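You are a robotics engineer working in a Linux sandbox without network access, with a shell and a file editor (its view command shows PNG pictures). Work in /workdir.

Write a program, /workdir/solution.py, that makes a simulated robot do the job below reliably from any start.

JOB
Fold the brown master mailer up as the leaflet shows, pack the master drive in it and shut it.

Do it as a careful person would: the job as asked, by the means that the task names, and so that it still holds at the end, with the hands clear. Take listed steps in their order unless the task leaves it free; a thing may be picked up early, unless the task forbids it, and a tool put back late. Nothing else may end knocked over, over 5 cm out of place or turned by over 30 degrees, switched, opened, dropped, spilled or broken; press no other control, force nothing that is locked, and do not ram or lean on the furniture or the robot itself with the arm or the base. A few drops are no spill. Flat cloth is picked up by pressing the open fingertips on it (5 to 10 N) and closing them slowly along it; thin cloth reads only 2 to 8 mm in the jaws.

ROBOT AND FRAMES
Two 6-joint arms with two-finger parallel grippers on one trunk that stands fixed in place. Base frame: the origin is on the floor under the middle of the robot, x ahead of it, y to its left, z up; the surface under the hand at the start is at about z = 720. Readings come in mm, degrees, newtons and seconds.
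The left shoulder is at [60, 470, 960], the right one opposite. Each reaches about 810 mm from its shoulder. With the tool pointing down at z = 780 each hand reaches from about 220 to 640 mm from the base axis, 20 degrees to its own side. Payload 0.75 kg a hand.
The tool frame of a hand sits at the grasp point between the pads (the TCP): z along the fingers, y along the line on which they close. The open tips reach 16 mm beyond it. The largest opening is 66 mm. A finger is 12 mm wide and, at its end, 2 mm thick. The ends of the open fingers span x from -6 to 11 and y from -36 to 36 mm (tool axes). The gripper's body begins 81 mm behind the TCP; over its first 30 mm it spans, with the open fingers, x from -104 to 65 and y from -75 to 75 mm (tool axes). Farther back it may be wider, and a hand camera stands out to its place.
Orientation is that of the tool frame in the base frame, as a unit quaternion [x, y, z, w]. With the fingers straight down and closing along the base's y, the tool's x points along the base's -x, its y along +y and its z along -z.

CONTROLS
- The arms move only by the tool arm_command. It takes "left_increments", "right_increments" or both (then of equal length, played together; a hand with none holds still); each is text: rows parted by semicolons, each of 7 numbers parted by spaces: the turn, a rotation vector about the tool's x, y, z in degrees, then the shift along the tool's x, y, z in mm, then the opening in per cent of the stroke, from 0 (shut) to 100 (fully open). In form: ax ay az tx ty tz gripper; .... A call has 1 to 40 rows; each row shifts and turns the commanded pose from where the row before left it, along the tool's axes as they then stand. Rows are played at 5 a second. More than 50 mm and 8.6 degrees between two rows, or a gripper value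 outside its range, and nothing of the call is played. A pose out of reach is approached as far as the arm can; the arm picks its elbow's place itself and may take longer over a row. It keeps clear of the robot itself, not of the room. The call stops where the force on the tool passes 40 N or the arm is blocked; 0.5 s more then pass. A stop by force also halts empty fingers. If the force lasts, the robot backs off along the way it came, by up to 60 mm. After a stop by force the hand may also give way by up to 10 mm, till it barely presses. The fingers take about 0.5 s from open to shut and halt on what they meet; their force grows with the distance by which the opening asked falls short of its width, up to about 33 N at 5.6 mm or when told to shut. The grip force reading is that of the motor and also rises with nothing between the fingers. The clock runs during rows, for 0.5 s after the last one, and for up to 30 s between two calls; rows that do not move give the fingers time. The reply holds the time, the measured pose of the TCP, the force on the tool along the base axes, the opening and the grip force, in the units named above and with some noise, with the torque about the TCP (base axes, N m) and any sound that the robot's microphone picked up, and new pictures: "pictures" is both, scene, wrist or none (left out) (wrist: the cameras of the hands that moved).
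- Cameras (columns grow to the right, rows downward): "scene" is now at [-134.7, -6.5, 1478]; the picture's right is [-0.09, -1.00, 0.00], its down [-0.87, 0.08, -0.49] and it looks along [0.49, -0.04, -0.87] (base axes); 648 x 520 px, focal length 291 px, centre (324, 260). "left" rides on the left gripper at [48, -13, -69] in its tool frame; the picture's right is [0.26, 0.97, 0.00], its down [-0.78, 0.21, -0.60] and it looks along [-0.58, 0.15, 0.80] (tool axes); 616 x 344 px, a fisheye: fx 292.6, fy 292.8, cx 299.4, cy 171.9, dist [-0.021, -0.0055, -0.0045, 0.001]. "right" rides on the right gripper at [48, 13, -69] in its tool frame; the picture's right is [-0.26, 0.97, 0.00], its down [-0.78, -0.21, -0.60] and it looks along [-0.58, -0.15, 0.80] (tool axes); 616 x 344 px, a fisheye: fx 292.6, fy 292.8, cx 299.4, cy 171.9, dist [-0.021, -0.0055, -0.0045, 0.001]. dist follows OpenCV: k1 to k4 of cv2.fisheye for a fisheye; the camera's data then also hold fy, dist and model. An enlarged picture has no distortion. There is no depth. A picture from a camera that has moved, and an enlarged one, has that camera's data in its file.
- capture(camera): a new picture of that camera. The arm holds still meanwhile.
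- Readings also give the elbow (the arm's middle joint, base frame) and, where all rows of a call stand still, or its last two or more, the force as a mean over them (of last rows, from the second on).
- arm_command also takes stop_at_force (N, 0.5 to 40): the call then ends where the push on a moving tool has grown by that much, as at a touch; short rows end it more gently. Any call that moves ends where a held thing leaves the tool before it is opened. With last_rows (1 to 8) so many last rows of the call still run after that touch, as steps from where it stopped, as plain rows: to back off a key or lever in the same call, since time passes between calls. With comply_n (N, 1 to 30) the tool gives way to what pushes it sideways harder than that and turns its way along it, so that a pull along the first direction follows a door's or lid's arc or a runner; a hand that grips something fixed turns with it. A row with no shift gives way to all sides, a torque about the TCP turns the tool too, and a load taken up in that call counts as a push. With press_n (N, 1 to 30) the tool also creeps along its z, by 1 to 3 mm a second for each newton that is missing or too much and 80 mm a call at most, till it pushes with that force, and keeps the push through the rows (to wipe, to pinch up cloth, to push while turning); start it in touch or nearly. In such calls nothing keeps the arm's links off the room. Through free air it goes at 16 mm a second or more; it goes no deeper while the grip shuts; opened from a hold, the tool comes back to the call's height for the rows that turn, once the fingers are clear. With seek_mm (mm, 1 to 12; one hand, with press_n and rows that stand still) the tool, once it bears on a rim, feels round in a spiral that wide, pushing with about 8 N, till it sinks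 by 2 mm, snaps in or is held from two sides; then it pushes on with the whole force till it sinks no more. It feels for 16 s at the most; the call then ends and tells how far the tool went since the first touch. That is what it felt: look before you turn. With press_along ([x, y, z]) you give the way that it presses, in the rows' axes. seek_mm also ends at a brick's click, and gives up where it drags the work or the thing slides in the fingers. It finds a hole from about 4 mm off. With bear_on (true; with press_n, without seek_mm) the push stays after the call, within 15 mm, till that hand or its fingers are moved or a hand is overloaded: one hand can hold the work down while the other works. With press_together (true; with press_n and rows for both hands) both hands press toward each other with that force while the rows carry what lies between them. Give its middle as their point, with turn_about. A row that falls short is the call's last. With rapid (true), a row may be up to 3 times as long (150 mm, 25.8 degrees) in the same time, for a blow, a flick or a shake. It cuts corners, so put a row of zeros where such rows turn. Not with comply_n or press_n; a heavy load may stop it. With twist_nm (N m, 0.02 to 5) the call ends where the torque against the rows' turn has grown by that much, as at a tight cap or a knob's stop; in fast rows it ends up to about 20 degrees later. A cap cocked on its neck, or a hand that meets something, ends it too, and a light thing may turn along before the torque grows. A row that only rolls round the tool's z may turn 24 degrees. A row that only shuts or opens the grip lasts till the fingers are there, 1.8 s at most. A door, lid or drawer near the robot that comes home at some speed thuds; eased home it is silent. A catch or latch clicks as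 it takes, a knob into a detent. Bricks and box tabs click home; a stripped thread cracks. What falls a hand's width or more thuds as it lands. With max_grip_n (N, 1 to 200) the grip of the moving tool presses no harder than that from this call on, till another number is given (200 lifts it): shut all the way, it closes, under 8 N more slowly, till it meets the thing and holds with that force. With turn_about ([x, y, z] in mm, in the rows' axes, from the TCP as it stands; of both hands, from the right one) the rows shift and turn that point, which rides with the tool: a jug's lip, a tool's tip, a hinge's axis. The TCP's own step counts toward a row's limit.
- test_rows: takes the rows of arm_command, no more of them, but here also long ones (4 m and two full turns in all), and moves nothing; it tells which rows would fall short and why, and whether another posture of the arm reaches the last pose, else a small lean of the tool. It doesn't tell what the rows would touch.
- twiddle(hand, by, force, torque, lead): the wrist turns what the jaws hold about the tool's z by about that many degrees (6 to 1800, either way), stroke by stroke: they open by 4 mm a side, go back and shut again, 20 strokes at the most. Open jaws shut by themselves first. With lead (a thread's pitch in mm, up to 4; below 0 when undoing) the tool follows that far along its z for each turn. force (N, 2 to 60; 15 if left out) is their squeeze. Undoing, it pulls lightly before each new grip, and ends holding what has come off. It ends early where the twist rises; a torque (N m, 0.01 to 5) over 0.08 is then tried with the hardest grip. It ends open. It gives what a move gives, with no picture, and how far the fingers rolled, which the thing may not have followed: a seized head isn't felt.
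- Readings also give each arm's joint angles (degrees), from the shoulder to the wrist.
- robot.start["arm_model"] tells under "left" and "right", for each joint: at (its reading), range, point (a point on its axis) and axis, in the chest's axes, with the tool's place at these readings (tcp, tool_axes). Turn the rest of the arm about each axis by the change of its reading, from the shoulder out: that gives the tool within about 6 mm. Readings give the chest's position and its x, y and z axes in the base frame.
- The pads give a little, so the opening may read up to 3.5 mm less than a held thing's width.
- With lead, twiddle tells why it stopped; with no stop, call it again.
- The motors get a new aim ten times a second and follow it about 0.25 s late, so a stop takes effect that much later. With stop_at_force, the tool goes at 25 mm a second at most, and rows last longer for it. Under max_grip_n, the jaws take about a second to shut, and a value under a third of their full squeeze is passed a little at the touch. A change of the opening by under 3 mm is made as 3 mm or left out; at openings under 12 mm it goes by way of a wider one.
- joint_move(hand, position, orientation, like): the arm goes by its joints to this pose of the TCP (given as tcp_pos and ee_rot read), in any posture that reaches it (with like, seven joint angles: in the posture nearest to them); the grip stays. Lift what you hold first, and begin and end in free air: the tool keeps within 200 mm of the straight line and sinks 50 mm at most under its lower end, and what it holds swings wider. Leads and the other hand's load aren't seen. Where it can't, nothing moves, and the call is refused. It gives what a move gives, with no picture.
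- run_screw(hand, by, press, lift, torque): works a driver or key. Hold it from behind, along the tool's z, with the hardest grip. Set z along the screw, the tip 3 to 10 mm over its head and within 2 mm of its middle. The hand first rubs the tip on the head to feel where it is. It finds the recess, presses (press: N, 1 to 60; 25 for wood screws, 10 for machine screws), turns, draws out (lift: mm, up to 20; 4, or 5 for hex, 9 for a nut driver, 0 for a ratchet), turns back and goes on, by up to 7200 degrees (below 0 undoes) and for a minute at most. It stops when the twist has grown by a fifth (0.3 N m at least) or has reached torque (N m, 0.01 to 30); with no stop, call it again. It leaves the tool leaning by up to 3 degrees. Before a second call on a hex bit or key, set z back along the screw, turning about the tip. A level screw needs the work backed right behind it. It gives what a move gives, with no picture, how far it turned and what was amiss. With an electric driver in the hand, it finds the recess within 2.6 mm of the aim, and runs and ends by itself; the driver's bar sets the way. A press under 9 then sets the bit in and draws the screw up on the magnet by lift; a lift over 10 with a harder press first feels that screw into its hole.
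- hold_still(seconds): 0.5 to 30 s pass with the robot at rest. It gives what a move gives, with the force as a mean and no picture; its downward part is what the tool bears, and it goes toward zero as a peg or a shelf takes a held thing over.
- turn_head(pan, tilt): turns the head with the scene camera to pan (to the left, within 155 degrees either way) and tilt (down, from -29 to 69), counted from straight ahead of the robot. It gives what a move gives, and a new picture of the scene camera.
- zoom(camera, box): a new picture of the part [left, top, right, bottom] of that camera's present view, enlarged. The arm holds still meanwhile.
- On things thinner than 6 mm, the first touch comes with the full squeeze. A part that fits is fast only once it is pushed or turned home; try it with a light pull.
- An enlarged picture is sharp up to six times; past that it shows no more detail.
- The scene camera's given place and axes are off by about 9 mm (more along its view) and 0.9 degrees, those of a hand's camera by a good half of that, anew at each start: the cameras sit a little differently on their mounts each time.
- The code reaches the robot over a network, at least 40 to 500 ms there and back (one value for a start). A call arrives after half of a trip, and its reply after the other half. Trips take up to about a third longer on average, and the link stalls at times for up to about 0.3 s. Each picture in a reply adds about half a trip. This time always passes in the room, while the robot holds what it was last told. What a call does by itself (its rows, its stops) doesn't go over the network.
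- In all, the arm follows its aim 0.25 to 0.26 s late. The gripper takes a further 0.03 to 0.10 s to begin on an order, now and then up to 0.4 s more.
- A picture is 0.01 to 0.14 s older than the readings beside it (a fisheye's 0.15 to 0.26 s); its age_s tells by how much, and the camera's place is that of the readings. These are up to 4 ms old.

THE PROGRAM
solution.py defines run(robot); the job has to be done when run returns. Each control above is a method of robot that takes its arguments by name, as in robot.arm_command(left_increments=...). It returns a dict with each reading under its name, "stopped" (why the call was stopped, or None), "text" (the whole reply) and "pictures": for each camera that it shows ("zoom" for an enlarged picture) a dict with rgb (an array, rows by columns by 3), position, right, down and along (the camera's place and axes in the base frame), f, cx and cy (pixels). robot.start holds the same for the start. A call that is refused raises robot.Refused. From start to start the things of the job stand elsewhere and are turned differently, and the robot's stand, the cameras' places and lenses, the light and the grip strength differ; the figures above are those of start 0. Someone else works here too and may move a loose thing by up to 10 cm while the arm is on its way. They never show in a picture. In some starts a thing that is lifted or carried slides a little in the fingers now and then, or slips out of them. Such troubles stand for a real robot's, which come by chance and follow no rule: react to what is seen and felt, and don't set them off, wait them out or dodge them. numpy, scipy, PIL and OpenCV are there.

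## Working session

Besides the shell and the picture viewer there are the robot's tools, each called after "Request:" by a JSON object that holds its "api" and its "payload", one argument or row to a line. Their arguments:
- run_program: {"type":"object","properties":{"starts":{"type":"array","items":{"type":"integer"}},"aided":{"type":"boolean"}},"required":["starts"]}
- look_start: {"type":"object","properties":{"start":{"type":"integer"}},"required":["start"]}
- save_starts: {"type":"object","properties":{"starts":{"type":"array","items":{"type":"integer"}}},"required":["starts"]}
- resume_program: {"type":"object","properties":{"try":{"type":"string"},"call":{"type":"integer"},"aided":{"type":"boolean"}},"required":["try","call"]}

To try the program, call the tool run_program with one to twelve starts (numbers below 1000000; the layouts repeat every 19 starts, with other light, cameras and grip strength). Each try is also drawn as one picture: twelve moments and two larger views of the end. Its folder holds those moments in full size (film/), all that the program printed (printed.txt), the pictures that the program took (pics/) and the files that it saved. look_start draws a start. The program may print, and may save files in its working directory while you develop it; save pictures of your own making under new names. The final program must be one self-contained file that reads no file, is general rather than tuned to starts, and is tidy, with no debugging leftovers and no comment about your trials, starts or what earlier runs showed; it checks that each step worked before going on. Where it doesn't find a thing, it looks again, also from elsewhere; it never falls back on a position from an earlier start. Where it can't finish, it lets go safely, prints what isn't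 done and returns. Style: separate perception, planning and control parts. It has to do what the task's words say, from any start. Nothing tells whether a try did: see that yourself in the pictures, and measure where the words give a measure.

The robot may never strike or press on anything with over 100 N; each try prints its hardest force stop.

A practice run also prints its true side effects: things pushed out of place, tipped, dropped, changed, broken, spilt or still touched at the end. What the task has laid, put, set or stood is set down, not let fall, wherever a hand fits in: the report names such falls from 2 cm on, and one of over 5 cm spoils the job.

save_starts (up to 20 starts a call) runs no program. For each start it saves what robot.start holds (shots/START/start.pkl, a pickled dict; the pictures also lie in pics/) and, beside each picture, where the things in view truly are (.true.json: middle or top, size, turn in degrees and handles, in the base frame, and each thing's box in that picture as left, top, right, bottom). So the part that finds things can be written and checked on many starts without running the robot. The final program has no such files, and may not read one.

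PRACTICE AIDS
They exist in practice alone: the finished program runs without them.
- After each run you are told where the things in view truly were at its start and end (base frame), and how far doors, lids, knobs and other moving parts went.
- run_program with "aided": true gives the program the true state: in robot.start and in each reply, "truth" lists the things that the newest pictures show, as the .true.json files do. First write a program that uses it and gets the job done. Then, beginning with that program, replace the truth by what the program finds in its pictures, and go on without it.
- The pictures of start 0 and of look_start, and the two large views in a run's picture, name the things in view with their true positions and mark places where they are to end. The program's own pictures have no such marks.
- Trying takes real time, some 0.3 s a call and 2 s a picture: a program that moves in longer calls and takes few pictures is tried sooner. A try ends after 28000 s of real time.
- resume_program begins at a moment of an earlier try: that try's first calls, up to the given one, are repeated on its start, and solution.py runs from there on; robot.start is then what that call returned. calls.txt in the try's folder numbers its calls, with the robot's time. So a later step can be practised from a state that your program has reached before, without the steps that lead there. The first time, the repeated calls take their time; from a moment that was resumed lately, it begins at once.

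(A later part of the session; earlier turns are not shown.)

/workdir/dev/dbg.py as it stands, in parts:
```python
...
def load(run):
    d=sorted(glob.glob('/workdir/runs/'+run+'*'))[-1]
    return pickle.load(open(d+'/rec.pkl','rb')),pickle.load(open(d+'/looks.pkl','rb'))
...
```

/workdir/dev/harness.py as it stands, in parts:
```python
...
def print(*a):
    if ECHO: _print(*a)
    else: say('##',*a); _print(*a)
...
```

```bash
cd /workdir; sed -n '14,140p' runs/041_start56/out.txt | cut -c1-200
```

```text
   cal 15 [ 1.5 -0.  -0.1 -2.  -3.3 -2.6 -0.6  0.1 -0.8 -0.5  1.7 -0.5 -7.6 -1.9 -1.2 -2.2] [] 1.8s
   cal 15 [ 1.3 -0.1  0.1 -1.8 -3.4 -2.9 -0.5  0.3 -1.1 -0.7  1.7 -0.  -7.3 -0.4 -1.2 -2.7] [] 1.7s
   see 24 sh 0.92 d(2.5 8.3 -0.2) 
   drive 337.0 -112.1 -56 ([331.0, -109.0, 730.0], -55.0, 0)
   see 28 sh 0.93 d(2.6 8.2 -0.2) 
   drive 337.0 -112.2 -56 ([331.0, -109.0, 730.0], -55.0, 0)
   drive 337.0 -112.1 -56 ([331.0, -109.0, 730.0], -55.0, 0)
33 60 carry_drive |r 312 105 117 e 0 2 1 F -4 1 -0 o66 
34 61 carry_drive |r 313 103 52 e 1 1 1 F 1 0 -1 o66 
   drive 336.7 -111.8 -56 ([331.0, -109.0, 730.0], -55.0, 0)
36 65 carry_drive |r 312 103 4 e 0 1 -2 F -2 1 0 o49 
   drive 338.9 -109.9 -56 ([332.0, -108.0, 731.0], -55.0, 0)
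38 68 set_down (339 216 -109) |r 275 253 20 e 3 1 -3 F -5 3 0 o49 
39 70 set_down |r 273 255 5 e 0 3 -1 F -1 0 -6 o49 
40 73 set_down |r 273 254 109 e 1 2 -2 F 0 0 2 o50 
41 79 withdraw (339 217 -109) |r 461 124 240 e 0 0 -0 F 2 -1 -1 o65 
   drive 497.8 -120.8 90 ([491.0, -115.0, 730.0], -90.0, 0)
   see 44 sh 0.93 d(2.6 8.2 -0.2) 
45 85 feel_card |l -124 8 74 e -1 -1 1 F 0 0 -2 o0 |r 130 7 72 e 2 0 -1 F -5 0 -1 o0 
   see 46 sh 0.89 d(2.4 8.2 -0.2) 
47 87 feel_card |l -124 9 19 e -2 0 0 F -1 0 -1 o0 |r 129 6 18 e 1 -1 -0 F -5 1 -2 o0 
48 89 feel_card (341 219 -109) |l -122 7 3 e -2 -1 -0 F 1 5 -15 o0 |r 127 6 8 e -2 -1 4 F -8 0 -15 o0 
49 94 drag (313 139 -96) |l -96 -12 3 e -2 1 0 F 4 -3 -6 o0 |r 161 12 7 e 6 -2 -1 F 1 1 -8 o0 
50 96 drag (312 139 -96) |l -94 -12 8 e -1 0 -0 F -1 -1 3 o0 |r 161 12 8 e 5 -2 -4 F 0 1 3 o0 
51 97 drag |l -94 -14 72 e -1 -2 -1 F 0 1 1 o0 |r 156 15 77 e 1 1 -1 F 0 0 2 o0 
   see 52 sh 0.91 d(3.9 7.6 -0.2) 
53 99 feel_card |l -121 5 73 e 0 -3 -0 F 0 3 -1 o0 |r 127 6 72 e -2 -1 -1 F -4 1 -1 o0 
   see 54 sh 0.90 d(3.1 7.5 -0.2) 
55 101 feel_card |l -122 7 19 e 0 -1 1 F 1 1 -1 o0 |r 128 5 17 e 0 -2 -1 F -2 1 -1 o0 
56 104 feel_card (314 142 -96) |l -119 5 3 e 0 -1 -1 F 5 8 -18 o0 |r 128 6 7 e -4 0 4 F -5 3 -18 o0 
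57 107 drag (305 116 -91) |l -118 3 3 e 0 0 0 F 2 -4 -6 o0 |r 134 5 7 e 1 -2 0 F 4 -1 -7 o0 
58 109 drag (304 116 -91) |l -117 2 6 e 0 -2 -2 F -1 -1 4 o0 |r 135 5 8 e 2 -2 -4 F 2 0 2 o0 
59 110 drag |l -117 3 72 e 0 -1 -1 F 0 1 2 o0 |r 134 7 76 e 0 -1 -1 F 0 0 2 o0 
   see 60 sh 0.91 d(3.7 7.3 -0.1) 
61 116 feel_card |l -78 169 73 e -2 1 -0 F 1 3 -0 o0 |r 68 156 72 e -2 -1 -1 F -3 4 -1 o0 
   see 62 sh 0.89 d(4.0 7.0 -0.1) 
63 118 feel_card |l -79 167 18 e -3 0 -0 F 0 3 -2 o0 |r 71 157 15 e 1 0 -3 F -3 3 -2 o0 
64 120 feel_card (306 119 -90) |l -74 168 2 e -2 2 -1 F 2 4 -13 o0 |r 70 158 11 e -3 3 8 F -9 7 -20 o0 
65 122 lay_out (306 118 -91) |l -74 168 66 e -1 2 2 F -2 -5 2 o0 |r 73 155 60 e 0 0 -3 F 5 -5 2 o0 
   cal 15 [ 1.6 -0.1  0.1 -1.8 -3.4 -2.8 -0.7  0.7 -1.  -0.5  1.7 -0.2 -9.8 -1.7 -1.5 -0.3] [ 0.3  0.3 -0.   0.2 -0.6  0.7] 2.1s
   see 66 sh 0.89 d(5.3 5.2 -0.4) 
67 126 pry_wing |l -121 183 101 e 0 1 1 F 0 -1 3 o66 |r 62 177 105 e -3 2 2 F 3 -3 2 o0 
   see 68 sh 0.91 d(5.4 5.3 -0.4) 
69 129 hold |r 65 174 21 e 1 -1 -0 F -2 3 -1 o0 
70 131 hold (308 121 -90) |r 65 174 6 e -3 2 2 F -2 1 -24 o0 
   see 71 sh 0.87 d(5.3 5.4 -0.3) 
72 134 pry_wing |l -121 181 15 e 0 -1 0 F 0 0 -1 o66 
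73 136 pry_wing |l -121 182 -0 e -1 0 1 F 4 5 -10 o66 
74 142 pry_wing (309 121 -90) lw=7 |l -120 180 1 e -1 -1 -1 F 1 1 -1 o66 |r 65 174 6 e -3 2 2 F -2 1 -27 o0 
75 147 pry_wing (309 121 -91) lw=66 |l -88 177 27 e 4 -3 -0 F 4 3 -2 o66 |r 65 174 6 e -3 2 2 F -5 1 -25 o0 
76 149 pry_wing lw=32 |l -128 182 31 e -1 1 1 F -2 -4 3 o66 
   see 77 sh 0.87 d(5.0 5.5 -0.4) lw 28/32
78 157 back_wall (309 122 -90) |l -125 150 13 e -1 1 1 F 0 -1 0 o66 
79 160 unhold (309 121 -91) |r 67 173 20 e 1 0 -4 F 4 -4 3 o0 
80 162 hold |r 69 -18 18 e 2 -1 -4 F 3 -1 3 o0 
81 165 hold (311 126 -91) |r 68 -18 6 e -3 1 3 F -5 1 -27 o0 
   see 82 sh 0.92 d(4.6 5.6 -0.7) 
83 167 back_wall |l -90 150 3 e 0 1 0 F 1 2 -1 o66 
84 170 back_wall (312 125 -92) B=4 lw=38 |l -84 147 16 e -2 2 -0 F -1 3 -1 o2 
85 177 back_wall (312 126 -92) B=48 lid=2 lw=31 |l -86 113 68 e -4 1 -2 F 1 0 2 o2 
86 180 unhold (311 124 -92) |r 70 -18 21 e 0 0 -2 F 4 -1 3 o0 
   see 87 sh 0.94 d(3.9 5.6 -0.6) B 51/47 lid 1/2 lw 32/31
88 183 slide (375 142 -89) B=46 |l -85 115 69 e -1 -1 -2 F 0 3 -2 o2 |r 71 -15 21 e 1 0 -3 F -3 2 -2 o0 
   see 89 sh 0.92 d(5.7 5.4 -0.5) B 51/46
90 187 hold (376 142 -89) |r 81 -93 20 e 0 0 -1 F 2 -2 3 o0 
91 190 hold |r 80 -92 3 e -1 0 -1 F -2 1 -29 o0 
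92 197 crease_back (348 140 -91) lid=24 lbe=-10 lw=-33 |l -88 18 47 e -6 9 7 F 9 6 -24 o2 
93 206 hold (346 140 -92) lid=15 lbe=-40 
94 214 crease_back (377 140 -90) B=86 lid=-8 lbe=-19 lw=1 |l -87 73 85 e -3 3 -1 F 1 -3 3 o2 
95 216 unhold (377 136 -90 t5) B=89 F=-9 |r 80 -94 18 e 3 -1 -6 F 3 -2 5 o0 
   see 96 sh 0.72 d(2.0 8.6 0.9) B 83/89 lid -3/-7 lbe -22/-19 lw 8/3 rbe -21/0
97 218 hold (398 141 -89 t4) B=101 lid=-20 F=-7 lw=4 |r 81 -92 15 e 3 -8 -6 F -7 3 -2 o0 
98 221 hold (401 145 -90 t1) B=105 lid=-23 |r 80 -92 3 e -2 -5 -0 F 2 1 -22 o0 
99 226 crease_front (357 142 -88 t62) B=87 lid=-19 rbe=-19 rfe=3 F=58 |l -85 -20 163 e -5 8 1 F 3 -4 2 o2 
100 229 hold (356 142 -88 t62) 
101 232 crease_front (388 144 -89 t23) B=96 ro=3 F=23 |l -85 36 128 e -8 6 1 F 3 -1 -3 o2 
102 234 crease_front (388 146 -89 t23) lid=-10 rfe=2 ro=1 |l -124 29 142 e -1 1 -1 F 0 -3 3 o40 
103 238 crease_front (389 148 -88 t30) B=93 |r 82 -80 17 e -2 -3 -1 F 2 0 3 o0 
104 239 crease_front (409 87 -86 t30) lo=5 lt=2 li=2 |r 84 -86 69 e 1 2 -1 F 2 -2 3 o0 
   see 105 sh 0.12 d(-33.6 16.4 -9.2) F 7/22 B 82/93 lid -5/-10
   see 107 sh 0.24 d(-12.5 10.6 8.9) F 32/22 B 80/93 lid -1/-10
108 243 turn (408 86 -86 t30) 
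   see 109 sh 0.11 d(-22.7 14.8 -9.9) F 23/22 B 79/93 lid -5/-10
   see 111 sh 0.23 d(-12.7 7.9 9.6) F 33/22 B 78/93 lid 0/-10
112 246 turn 
   see 113 sh 0.13 d(-38.1 16.4 -9.6) F 11/22 B 82/93 lid -3/-10
   see 115 sh 0.25 d(-10.9 13.0 8.6) F 29/22 B 81/93 lid -3/-10
## raising the back wall: the mailer is not clearly seen
116 250 draw_back (408 86 -86 t31) |l -184 18 143 e -2 -1 1 F 1 -1 2 o64 
117 252 draw_back |l -230 20 156 e 0 -1 -2 F 1 1 3 o64 
118 253 rise |l -230 20 156 e 0 -1 -2 F -1 0 2 o64 
119 258 withdraw (398 91 -81 t31) |l -240 -52 240 e 0 -2 0 F -1 -3 -1 o64 
120 259 draw_back |r 83 -84 71 e 2 0 1 F 1 0 2 o0 
121 261 draw_back (398 54 -83 t32) |r 83 -87 103 e 2 0 -2 F 2 -2 3 o0 
122 263 rise (399 -28 -83 t32) rfe=-1 |r 83 -88 148 e 1 1 -2 F 3 -3 3 o0 
123 266 withdraw (375 -194 -64 t51) B=90 lo=1 rfe=-2 |r 33 -84 240 e 2 3 0 F 0 0 3 o66 
124 267 turn (375 -195 -64 t51) 
   see 125 sh 0.00 d(-290.8 189.5 -19.3) F 24/23 B 83/90 lid -3/-10
   see 127 sh 0.05 d(-74.5 162.0 -74.9) F 24/23 B 79/90 lid -2/-10
128 271 turn (376 -195 -64 t51) 
   see 129 sh 0.02 d(-277.9 184.4 -17.2) F 24/23 B 80/90 lid -5/-10
   see 131 sh 0.00 d(-507.5 44.2 13.8) F 24/23 B 83/90 lid -3/-10
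132 274 turn 
   see 133 sh 0.00 d(-287.3 185.9 -16.2) F 24/23 B 83/90 lid -3/-10
   see 135 sh 0.05 d(-67.9 161.1 -77.5) F 24/23 B 77/90 lid -5/-10
## raising the back wall: the mailer is not clearly seen
136 278 draw_back |l -493 163 240 e -1 -2 -0 F -1 -2 2 o64 
137 279 draw_back |l -504 170 289 e -1 -1 0 F 0 0 2 o64 
138 280 rise |l -504 170 290 e -1 -1 2 F 0 -1 2 o64 
139 281 withdraw |l -492 164 240 e 0 -1 -0 F 0 0 -2 o64 
140 283 draw_back (377 -194 -64 t51) |r 33 -84 244 e 3 4 4 F -1 -1 1 o66 
141 284 draw_back (372 -207 -64 t51) lw=2 |r 33 -84 288 e 1 1 0 F 0 0 2 o66 
142 286 rise |r 33 -84 289 e 1 1 0 F 0 0 3 o66 
143 287 withdraw (372 -193 -63 t51) |r 32 -84 241 e 0 2 1 F 0 0 -1 o66 
144 288 turn 
   see 145 sh 0.00 d(-284.8 195.4 -20.1) F 24/23 B 83/90 lid -3/-10
   see 147 sh 0.09 d(-56.7 192.7 -85.9) F 24/23 B 81/90 lid -5/-10
148 292 turn 
   see 149 sh 0.01 d(-271.1 192.0 -18.0) F 24/23 B 80/90 lid -5/-10
   see 151 sh 0.07 d(-60.6 192.5 -84.3) F 24/23 B 83/90
152 295 turn 
   see 153 sh 0.00 d(-284.2 196.7 -17.2) F 24/23 B 83/90 lid -3/-10
   see 155 sh 0.05 d(-70.3 155.7 -77.7) F 24/23 B 79/90 lid -2/-10
## raising the back wall: the mailer is not clearly seen
156 298 draw_back |l -485 176 237 e 1 -3 -3 F 2 1 0 o64 
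157 300 draw_back |l -497 184 289 e -1 0 1 F 0 -1 3 o64 
158 301 rise |l -497 185 290 e -1 0 2 F -1 0 2 o64 
```

```bash
cd /workdir; sed -n '14,42p' runs/041_start46/out.txt | cut -c1-200; echo; sed -n '14,62p' runs/041_start48/out.txt | cut -c1-200; echo;  sed -n '14,24p' runs/041_start53/out.txt | cut -c1-200; grep -h -A9 "crease_back" runs/041_start{48,52}/out.txt runs/040*/out.txt | grep -v "^--" | cut -c1-150
```

```text
   cal 15 [-0.9  0.1 -0.2  1.6 -1.4 -1.8 -0.3  0.3 -0.6  1.6 -1.6  2.7  4.7 -6.2 -0.2 -3.6] [] 2.0s
   cal 15 [-0.9  0.1 -0.3  1.6 -1.4 -1.7 -0.3  0.2 -0.6  1.5 -1.7  2.7  5.1 -6.5 -0.2 -3.7] [] 1.8s
   see 24 sh 0.92 d(2.3 8.6 -0.2) 
   drive 415.9 -186.7 -7 ([410.0, -192.0, 730.0], -6.0, 0)
   see 28 sh 0.91 d(2.4 8.6 -0.2) 
   drive 415.9 -186.7 -7 ([410.0, -192.0, 730.0], -6.0, 0)
   drive 415.9 -186.7 -7 ([410.0, -192.0, 730.0], -6.0, 0)
33 55 carry_drive |r 319 -90 122 e 1 -1 0 F -1 4 -0 o66 
34 56 carry_drive |r 320 -92 58 e 2 -2 2 F 1 -1 -1 o66 
   drive 416.4 -186.7 -6 ([410.0, -192.0, 730.0], -6.0, 0)
36 60 carry_drive |r 320 -89 11 e 1 1 -1 F -1 0 -5 o50 
   drive 417.6 -182.1 -7 ([411.0, -189.0, 731.0], -6.0, 0)
38 64 set_down |r 290 5 26 e 0 -1 -2 F -2 4 0 o50 
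39 66 set_down |r 291 7 11 e 1 1 -1 F -1 7 -8 o50 
40 69 set_down |r 290 5 116 e 0 -1 -0 F 0 0 2 o50 
41 75 withdraw |r 343 -218 241 e 1 -2 1 F 1 -3 1 o66 
   drive 492.0 -119.2 90 ([486.0, -123.0, 730.0], -90.0, 0)
   see 44 sh 0.91 d(2.4 8.6 -0.2) 
45 80 feel_card |l -121 12 72 e 2 3 -1 F 0 -1 -2 o0 |r 123 3 75 e -4 -5 2 F -3 4 -1 o0 
   see 46 sh 0.88 d(2.4 8.6 -0.2) 
47 82 feel_card |l -119 9 19 e 3 0 1 F 0 0 -1 o0 |r 124 4 17 e -3 -4 -1 F -2 4 -2 o0 
48 84 feel_card |l -122 9 3 e 0 1 -0 F 1 0 -9 o0 |r 125 5 0 e -2 -3 -3 F -5 7 -11 o0 
49 89 drag (310 106 -83) |l -122 9 3 e 3 -6 0 F 1 1 -8 o0 |r 128 -13 0 e 5 2 -0 F 1 -6 -6 o0 
50 91 drag (311 108 -84) |l -123 12 8 e 1 -1 -0 F -2 -2 3 o0 |r 126 -16 3 e 1 -2 -2 F 4 -3 2 o0 
51 93 drag |l -124 12 71 e 0 0 -2 F -1 1 2 o0 |r 124 -16 71 e 0 -2 1 F 0 0 1 o0 
   see 52 sh 0.87 d(-0.8 9.3 -0.1) 
53 94 feel_card |l -125 11 73 e 1 1 -0 F -2 -3 2 o0 |r 127 10 74 e 3 1 1 F -3 2 -1 o0 
   see 54 sh 0.88 d(-0.8 9.3 -0.1) 
55 96 feel_card |l -126 8 18 e 0 -1 -1 F 1 1 -1 o0 |r 128 9 16 e 4 0 -2 F -2 2 -1 o0 

   cal 14 [ -0.9   0.1  -0.1   1.3   1.8  -0.9   3.    0.1   0.1  -7.3  -0.8  -0.1 -10.2  -3.1   0.7  -3.6] [] 1.8s
   cal 14 [ -0.8   0.    0.    1.6   1.9  -1.    3.    0.2   0.1  -7.4  -0.7   1.  -10.8  -3.8   0.6  -3.9] [] 1.6s
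   see 24 sh 0.93 d(4.1 -3.9 0.7) 
   drive 318.5 -111.3 -26 ([319.0, -111.0, 730.0], -27.0, 0)
   see 28 sh 0.95 d(4.1 -3.9 0.7) 
   drive 318.4 -111.2 -26 ([319.0, -111.0, 730.0], -27.0, 0)
   drive 318.5 -111.3 -26 ([319.0, -111.0, 730.0], -27.0, 0)
33 69 carry_drive |r 359 -6 130 e 1 1 -0 F -2 2 -0 o66 
34 70 carry_drive |r 343 -8 116 e -1 2 -0 F -3 2 0 o66 
35 72 carry_drive |r 344 -11 50 e 1 -1 -1 F 1 1 -2 o66 
   drive 318.6 -110.9 -26 ([319.0, -111.0, 730.0], -27.0, 0)
37 76 carry_drive |r 344 -11 3 e 0 -1 -3 F -3 3 -1 o49 
   drive 302.4 -101.6 -26 ([319.0, -112.0, 731.0], -26.0, 0)
## laying the blank out: the fingers missed the drive
39 78 draw_back |l -90 3 241 e -2 -3 -0 F 0 -1 1 o66 
40 80 draw_back |l -102 8 290 e 0 0 1 F -1 -1 3 o66 
41 81 rise |l -102 8 291 e 0 0 2 F 0 0 3 o66 
42 83 withdraw |l -88 11 241 e -1 -1 1 F 1 0 -1 o66 
43 85 draw_back |r 343 -9 3 e 0 1 -3 F 0 0 -2 o66 
44 87 draw_back |r 343 -9 54 e 0 1 -2 F 0 1 3 o66 
45 88 rise |r 352 -10 150 e 0 1 0 F 0 0 3 o66 
46 98 withdraw |r 486 -28 237 e 0 -1 -0 F 2 -3 -1 o66 
47 99 withdraw |r 492 -31 240 e 0 -2 -0 F 1 -3 0 o66 
   see 48 sh 0.95 d(4.2 -3.9 0.7) 
   drive 318.6 -111.5 -26 ([319.0, -111.0, 730.0], -26.0, 0)
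   drive 318.7 -111.5 -26 ([319.0, -111.0, 730.0], -26.0, 0)
53 113 carry_drive |r 351 -7 124 e 0 1 0 F -1 1 -1 o66 
54 114 carry_drive |r 345 -10 116 e 1 0 -0 F -1 2 -2 o66 
55 116 carry_drive |r 345 -12 50 e 2 -2 -1 F 1 0 -1 o66 
   drive 319.0 -111.4 -26 ([319.0, -111.0, 730.0], -26.0, 0)
57 120 carry_drive |r 344 -11 3 e 1 -1 -3 F -2 2 1 o49 
   drive None ([319.0, -113.0, 731.0], -26.0, 0)
59 124 set_down |r 369 164 21 e 3 1 -2 F -3 5 0 o49 
60 126 set_down |r 367 164 3 e 1 2 -3 F 2 -1 -11 o49 
61 129 set_down |r 369 165 113 e 2 2 2 F 1 -1 4 o50 
62 135 withdraw |r 491 -30 239 e 0 -1 -1 F 1 -2 -1 o66 
   drive 497.2 -121.2 89 ([497.0, -122.0, 730.0], 89.0, 0)
   see 65 sh 0.94 d(4.2 -3.9 0.7) 
66 142 feel_card |l -122 -4 74 e -1 2 0 F 0 -1 -1 o0 |r 130 -3 72 e 1 -1 -1 F -4 3 -2 o0 
   see 67 sh 0.90 d(3.9 -3.6 0.8) 
68 145 feel_card |l -123 -4 18 e -1 2 -0 F 1 0 -2 o0 |r 129 -5 17 e 0 -3 -2 F -4 2 -1 o0 
69 147 feel_card (305 234 -86) |l -120 -8 2 e -1 -1 -1 F 1 3 -11 o0 |r 128 -4 7 e -3 -1 3 F -3 3 -13 o0 
70 152 drag (317 133 -90) |l -108 -4 3 e -8 4 1 F 14 5 -21 o0 |r 157 -7 5 e 6 -1 -2 F 0 1 -9 o0 
71 155 drag (317 129 -90) |l -104 -7 7 e 0 0 -0 F -1 -1 4 o0 |r 152 -7 8 e 5 0 -4 F 1 -1 3 o0 
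72 156 drag |l -105 -7 71 e -1 -1 -1 F 0 1 3 o0 |r 147 -6 77 e 0 1 -0 F 0 0 2 o0 
   see 73 sh 0.89 d(2.4 -1.8 0.6) 
74 159 feel_card |l -123 -2 73 e 0 1 -1 F -2 -2 2 o0 |r 129 0 72 e 1 0 -1 F -2 2 -1 o0 
   see 75 sh 0.94 d(2.4 -1.9 0.6) 
76 161 feel_card |l -123 -2 18 e -1 1 -0 F 1 1 -1 o0 |r 128 -2 18 e 0 -2 -1 F -2 2 -2 o0 

   cal 10 [ -0.7   0.6  -0.9   3.9  -0.6   1.7   1.8   0.5   0.1  -6.7   0.7  -4.   -1.1 -10.3  -0.3  -3.3] [] 2.1s
   cal 14 [ -0.6   0.5  -1.    4.1  -0.6   1.6   1.7   0.6   0.   -6.9   1.1  -2.8  -0.1 -11.1  -0.3  -4.2] [] 1.8s
   see 24 sh 0.95 d(9.0 0.6 -0.7) 
   drive 439.5 18.5 51 ([440.0, 25.0, 730.0], 52.0, 0)
   see 28 sh 0.96 d(9.0 0.6 -0.7) 
   drive 439.6 18.5 50 ([440.0, 25.0, 730.0], 52.0, 0)
## laying the blank out: there is no free place for the drive
31 48 draw_back |l -36 57 246 e -1 -1 -1 F -2 -2 1 o66 
32 49 draw_back |l -46 67 296 e 1 0 2 F 0 -1 1 o66 
33 50 rise |l -46 67 297 e 1 0 2 F -1 0 2 o66 
34 51 withdraw |l -49 59 240 e 0 -1 -0 F 0 0 -1 o66 
113 265 crease_back (358 139 -93) lbe=-10 lw=-32 lid=25 |l -87 4 46 e -3 5 6 F 7 7 -21 o3 
114 274 hold (356 139 -93) lbe=-28 lid=19 
115 282 crease_back (385 140 -90) lbe=-13 lw=0 B=82 lid=-5 |l -90 66 85 e -4 2 -1 F 1 -3 3 o2 
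116 285 unhold (386 138 -91) |r 79 -101 21 e 1 -1 -3 F 3 -1 3 o0 
   see 117 sh 0.95 d(2.4 -2.8 0.2) B 86/83 lid -6/-6 lbe -12/-13 lw 3/0 rbe -13/0
118 287 hold rbe=-13 |r 74 -72 19 e 2 2 -3 F -2 0 -2 o0 
119 290 hold (386 137 -91) |r 72 -72 3 e -1 2 -1 F -1 1 -22 o0 
120 295 crease_front (347 140 -88 t53) F=53 ro=4 rt=-10 ri=-8 B=79 |l -90 -14 157 e -5 5 -5 F 1 -5 8 o2 
121 298 hold (346 140 -88 t53) rt=-8 
122 301 crease_front (376 139 -90 t20) F=20 rt=-1 ri=-1 |l -89 39 126 e -5 0 -2 F 1 4 -2 o2 
123 304 crease_front |l -132 38 140 e -1 1 -3 F 1 -2 3 o40 
124 307 crease_front (383 138 -90) ro=1 |r 75 -72 14 e 2 1 -4 F 3 -2 4 o0 
84 171 crease_back (350 38 -92) lbe=-9 lw=-34 lid=25 |l -86 14 48 e -1 4 8 F 8 5 -20 o2 
85 180 hold (348 38 -92) lbe=-27 lid=20 
86 187 crease_back (378 40 -89) B=80 lbe=-12 lw=-0 lid=-3 |l -88 76 84 e -3 3 -2 F 1 -2 1 o2 
87 190 unhold (380 38 -90 t7) F=-3 B=88 |r 77 -97 20 e 2 -2 -4 F 2 -1 5 o0 
   see 88 sh 0.69 d(0.6 6.7 -1.4) B 87/88 lid -7/-4 lbe -3/-12 lw 8/0 rbe -10/0
   see 90 sh 0.70 d(0.6 7.4 -1.5) B 88/88 lid -8/-4 lbe -3/-12 lw 8/0 rbe -10/0
91 192 hold (400 44 -90 t6) B=100 lw=2 lid=-15 |r 77 -96 17 e 2 -10 -5 F -4 4 -2 o0 
92 195 hold (388 35 -87) F=0 B=87 lw=-2 lid=-9 |r 64 -78 1 e 1 -1 -2 F 0 0 -22 o0 
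93 200 crease_front (346 34 -86 t61) F=60 B=78 lw=-4 rt=-7 ri=-5 rbe=-12 |l -88 -13 162 e 5 -5 -0 F -9 -5 5 o2 
94 202 hold 
95 205 crease_front (380 37 -86 t21) F=21 B=81 rt=-1 ri=-1 ro=3 lid=-6 |l -88 47 125 e -3 1 -2 F 2 2 -1 o2 
96 207 crease_front (380 37 -86 t20) |l -131 48 140 e 1 -1 -3 F -1 -2 3 o40 
96 198 crease_back (355 118 -93) lbe=-11 lid=24 lw=-31 |l -91 12 46 e -6 10 6 F 6 0 -17 o3 
97 207 hold (353 118 -93) lbe=-28 lid=18 
98 214 crease_back (383 118 -91 t1) B=83 lbe=-13 lid=-5 lw=1 |l -92 68 86 e -3 4 0 F 2 -3 2 o2 
99 217 unhold (380 114 -91 t1) |r 74 -96 22 e -1 -2 -2 F 3 -1 3 o0 
   see 100 sh 0.92 d(-0.8 1.2 0.2)  0.2s
101 219 hold rbe=-13 |r 70 -72 22 e 0 -1 1 F -4 0 -2 o0 
102 221 hold (381 115 -92 t2) F=2 |r 69 -72 4 e -2 -1 0 F -5 3 -26 o0 
103 226 crease_front (341 118 -90 t56) F=56 B=75 ro=4 rt=-6 ri=-4 lid=-3 |l -92 -8 158 e -6 7 -3 F 6 -5 8 o2 
104 229 hold (340 118 -89 t56) 
105 232 crease_front (372 116 -91 t23) F=23 B=78 rt=-1 ri=-1 |l -92 44 126 e -5 3 -1 F 3 2 -1 o2 
106 234 crease_front (372 116 -91 t22) |l -135 39 142 e 0 0 -1 F 0 -3 3 o40 
107 237 crease_front (381 116 -91) ro=1 |r 72 -71 15 e 1 0 -3 F 3 -1 4 o0 
89 182 crease_back (355 15 -92) lid=23 lbe=-9 lw=-35 |l -90 13 49 e -1 9 9 F 7 6 -19 o2 
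90 191 hold (353 15 -92) lid=16 lbe=-33 
91 199 crease_back (384 16 -90) B=83 lid=-5 lbe=-15 lw=0 |l -92 71 85 e -3 4 -1 F 1 -3 4 o2 
92 201 unhold (383 15 -90) |r 73 -98 22 e 0 0 -1 F 1 -2 4 o0 
   see 93 sh 0.90 d(-2.2 0.7 -0.7)  0.2s
94 203 hold rbe=-15 |r 68 -73 21 e 1 -1 -1 F -1 1 -2 o0 
95 206 hold (384 14 -90) B=84 lid=-7 |r 68 -71 2 e 1 2 -1 F -3 1 -26 o0 
96 211 crease_front (344 16 -88 t55) F=55 B=80 lw=-1 ro=4 rt=-8 ri=-5 |l -92 -11 158 e -2 4 -4 F -2 -6 8 o2 
97 214 hold (344 16 -88 t56) 
98 217 crease_front (375 16 -89 t20) F=20 rt=-1 ri=-1 |l -91 45 125 e -3 2 -2 F 3 3 -1 o2 
99 219 crease_front |l -136 44 142 e 0 2 -1 F 0 -2 3 o40 
100 223 crease_front (383 16 -89) F=22 ro=1 |r 70 -71 15 e 2 1 -2 F 2 -2 4 o0 
89 178 crease_back (351 114 -92) lid=24 lbe=-10 lw=-34 |l -87 16 48 e -9 10 8 F 11 6 -22 o2 
90 186 hold (349 114 -92) lid=14 lbe=-44 
91 194 crease_back (382 112 -91 t1) B=87 lid=-10 lbe=-20 lw=2 |l -87 67 87 e -3 3 0 F 0 -3 3 o2 
92 196 unhold (380 110 -91 t1) |r 82 -96 23 e 1 -1 -1 F 3 -1 3 o0 
   see 93 sh 0.76 d(6.0 2.6 -0.6) lid -7/-10 0.2s
94 198 hold rbe=-20 |r 77 -71 20 e 2 -1 -1 F -3 1 -2 o0 
95 200 hold (381 110 -92 t2) F=2 |r 77 -70 4 e 1 1 0 F -1 1 -23 o0 
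96 205 crease_front (340 112 -90 t56) F=55 B=77 lid=-6 lw=1 rt=-7 ro=4 ri=-5 |l -89 -7 158 e -8 6 -4 F 4 -5 8 o2 
97 208 hold 
98 211 crease_front (373 109 -93 t23) F=24 B=81 rt=-1 ri=-1 |l -88 43 126 e -5 2 -1 F 2 2 -2 o2 
99 213 crease_front (374 109 -93 t22) |l -132 40 143 e -1 2 1 F 0 -4 3 o40 
100 216 crease_front (383 109 -93) F=22 lid=-8 ro=1 |r 78 -69 17 e 1 2 -1 F 2 -2 4 o0 
```

```bash
cd /workdir; cat > /tmp/tr.py <<'E'
import pickle,sys,glob
for a in sys.argv[1:]:
    r,cs=a.split(':'); L=pickle.load(open(glob.glob('/workdir/runs/'+r+'/rec.pkl')[0],'rb'))
    for c in cs.split(','):
        print(r,c,L[int(c)][0])
        for x in L[int(c)][2].get('truth',[]):
            if 'mailer' in x['name'] and 'leaflet' not in x['name'] and any(k in x['name'] for k in ('front wall','back wall','mailer lid','right front ear','right outer')) or x['name']=='brown master mailer': print('   ',x['name'][20:],x.get('centre'),x.get('pivot'),x.get('now'),x.get('tilt'))
E
python3 /tmp/tr.py 041_start46:94,95,99 041_start56:94,95,103 041_start52:86,87; cat /tmp/d4.py; cat /tmp/d5.py; cat dev/dbg.py
```

```text
041_start46 94 arm_command
     [377.0, 132.0, 722.0] None None 0
    right front ear [294.0, 23.0, 722.0] [292.0, 47.0, 721.0] 0.5 None
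    front wall [294.0, 132.0, 722.0] [320.0, 132.0, 722.0] -0.1 None
    right outer wall [376.0, 17.0, 722.0] [376.0, 43.0, 721.0] 0.1 None
    lid [450.0, 131.0, 828.0] [438.0, 131.0, 774.0] -7.6 None
    back wall [436.0, 131.0, 748.0] [433.0, 131.0, 722.0] 85.0 None
041_start46 95 arm_command
     [377.0, 130.0, 730.0] None None 9
    right front ear [295.0, 21.0, 741.0] [293.0, 46.0, 741.0] 0.5 None
    front wall [295.0, 130.0, 741.0] [321.0, 130.0, 739.0] -4.0 None
    right outer wall [376.0, 15.0, 730.0] [376.0, 42.0, 730.0] 0.1 None
    lid [450.0, 129.0, 828.0] [438.0, 130.0, 775.0] -6.5 None
    back wall [435.0, 130.0, 749.0] [432.0, 130.0, 722.0] 92.5 None
041_start46 99 arm_command
     [401.0, 137.0, 729.0] None None 6
    right front ear [319.0, 28.0, 737.0] [317.0, 52.0, 736.0] 0.5 None
    front wall [318.0, 137.0, 736.0] [345.0, 137.0, 735.0] -2.5 None
    right outer wall [400.0, 22.0, 730.0] [401.0, 49.0, 729.0] 0.1 None
    lid [456.0, 137.0, 829.0] [446.0, 137.0, 775.0] -21.9 None
    back wall [452.0, 137.0, 750.0] [457.0, 137.0, 723.0] 107.4 None
041_start56 94 arm_command
     [377.0, 140.0, 722.0] None None 0
    right front ear [296.0, 30.0, 722.0] [293.0, 55.0, 722.0] 1.0 None
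    front wall [294.0, 140.0, 722.0] [320.0, 140.0, 722.0] -0.8 None
    right outer wall [377.0, 25.0, 722.0] [377.0, 52.0, 722.0] 0.1 None
    lid [448.0, 141.0, 829.0] [437.0, 141.0, 775.0] -7.7 None
    back wall [435.0, 141.0, 749.0] [433.0, 141.0, 722.0] 85.8 None
041_start56 95 arm_command
     [376.0, 135.0, 733.0] None None 5
    right front ear [294.0, 26.0, 740.0] [292.0, 50.0, 738.0] 1.0 None
    front wall [293.0, 135.0, 734.0] [319.0, 135.0, 736.0] -9.2 None
    right outer wall [375.0, 20.0, 739.0] [375.0, 46.0, 737.0] 0.1 None
    lid [447.0, 140.0, 835.0] [436.0, 137.0, 781.0] -7.3 None
    back wall [434.0, 136.0, 755.0] [432.0, 134.0, 729.0] 89.4 None
041_start56 103 arm_command
     [395.0, 147.0, 763.0] None None 30
    right front ear [322.0, 35.0, 740.0] [320.0, 59.0, 738.0] 1.4 None
    front wall [320.0, 144.0, 731.0] [346.0, 144.0, 735.0] 22.8 None
    right outer wall [396.0, 32.0, 772.0] [396.0, 59.0, 769.0] 0.7 None
    lid [393.0, 156.0, 886.0] [415.0, 153.0, 835.0] -10.1 None
    back wall [429.0, 151.0, 813.0] [444.0, 150.0, 791.0] 93.1 None
041_start52 86 arm_command
     [378.0, 40.0, 722.0] None None 0
    right front ear [298.0, -71.0, 722.0] [295.0, -46.0, 721.0] 0.2 None
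    front wall [295.0, 38.0, 722.0] [321.0, 39.0, 722.0] -0.1 None
    right outer wall [380.0, -75.0, 722.0] [379.0, -49.0, 721.0] 0.1 None
    lid [456.0, 41.0, 827.0] [443.0, 41.0, 774.0] -3.4 None
    back wall [439.0, 41.0, 748.0] [434.0, 41.0, 722.0] 80.2 None
041_start52 87 arm_command
     [378.0, 38.0, 729.0] None None 7
    right front ear [297.0, -73.0, 738.0] [295.0, -48.0, 738.0] 0.2 None
    front wall [296.0, 37.0, 738.0] [322.0, 37.0, 736.0] -3.2 None
    right outer wall [379.0, -77.0, 730.0] [379.0, -51.0, 730.0] 0.0 None
    lid [454.0, 38.0, 828.0] [442.0, 38.0, 775.0] -3.6 None
    back wall [438.0, 38.0, 749.0] [434.0, 38.0, 722.0] 88.0 None
exec(open('/workdir/dev/dbg.py').read())
ims=[]
for a in sys.argv[1:]:
    run,i=a.split(':'); rec,looks=load(run); ims+=showlook(rec,[L for L in looks if L['i']==int(i)][0])
grid(ims,4,490,'u')
exec(open('/workdir/dev/dbg.py').read())
ims=[]
for a in sys.argv[1:]:
    run,i=a.split(':'); rec,looks=load(run); ims.append(pic(rec,int(i))['rgb'])
grid(ims,3,640,'u')
import sys,glob,pickle,numpy as np,cv2
src=''.join(open(f).read() for f in sorted(glob.glob('/workdir/src/[a-g]_*.py')))
exec(compile(src,'sol','exec'))
np.set_printoptions(precision=1,suppress=True,linewidth=220)
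def load(run):
    d=sorted(glob.glob('/workdir/runs/'+run+'*'))[-1]
    return pickle.load(open(d+'/rec.pkl','rb')),pickle.load(open(d+'/looks.pkl','rb'))
def pal(L):
    p=Palette.__new__(Palette); p.__dict__.update(L['pal']); return p
def pic(rec,i): return rec[i][2]['pictures'].get('zoom') or rec[i][2]['pictures']['scene']
def draw(im,view,solids,col):
    for s in solids:
        h=cv2.convexHull(np.round(view.project(s)*16).astype(np.int32)); cv2.polylines(im,[h],True,col,1,cv2.LINE_AA,4)
def evim(e): return np.dstack([np.uint8((np.clip(e,-1,1)+1)*127)]*3)
def grid(ims,n,w=640,name='t'):
    out=[]; h=int(w*.803)
    for im in ims:
        s=min(w/im.shape[1],h/im.shape[0]); im=cv2.resize(im,None,fx=s,fy=s,interpolation=cv2.INTER_AREA if s<1 else cv2.INTER_CUBIC)
        o=np.zeros((h,w,3),np.uint8); o[:min(h,im.shape[0]),:min(w,im.shape[1])]=im[:h,:w]; out.append(o)
    while len(out)%n: out.append(out[0]*0)
    cv2.imwrite('/workdir/pics/%s.png'%name,np.vstack([np.hstack(out[i:i+n]) for i in range(0,len(out),n)])[...,::-1])
def tdrive(r):
    for x in r.get('truth',[]):
        if x['name']=='master drive': return x
def showlook(rec,L,ev=None):
    p=pic(rec,L['i']); v=View(p,L['mount'],[PLATFORM,*L.get('clutter',[]),*L['screens']]); P=pal(L); e=P.card(v) if ev is None else ev(P,v)
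    pose,A,share=L['out']; S=mailer_solids(pose,A); ee=evim(e); draw(ee,v,S,(0,120,255))
    w,n=outline_samples(v,S); sp=w@v.project(np.vstack(S)); sc=v.scale(S[0][0]); off,cl=find_steps(e,sp,n,3*sc,5*sc); vis=sample(v.open,sp)>0
    for s,o,c,vv in zip(sp,off,cl,vis):
        if vv: cv2.circle(ee,tuple(s.round().astype(int).tolist()),2,(0,255,0) if c and abs(o)<2.5*sc else (255,0,0),-1)
    im=p['rgb'].copy(); cv2.putText(im,'%d %.2f'%(L['i'],share),(5,20),0,.6,(255,255,0),2)
    return [im,ee]
class Off(Eyes):
    def __init__(s,rec,L,i=None): s.rec=rec; s.L=L; s.mount=L['mount']; s.palette=pal(L); s.angles=dict(L['before']); s.pose=L['pose']; s.i=i or L['i']; s.clutter=L.get('clutter',[]); s.extra=None; s.expected=dict(L['worked'])
    def picture(s,*a): return View(pic(s.rec,s.i),s.mount,[PLATFORM,*s.clutter,*(s.L['screens'] if s.extra is None else s.extra)])
def ab(n): return n[:2] if isinstance(n,str) else HAND[n[1]][0]+''.join(w[0] for w in n[0].split())
def hands(rec,i):
    while 'left_ee_rot' not in rec[i][2]: i-=1
    r=rec[i][2]; out=[]
    for sd in HAND: out+=Arm(sd,rec[0][2]).solids(r)
    return out
```

```bash
cd /workdir; python3 /tmp/d5.py 041_start46:89 041_start46:96 041_start56:96 041_start56:105
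```

```text
(no output)
```

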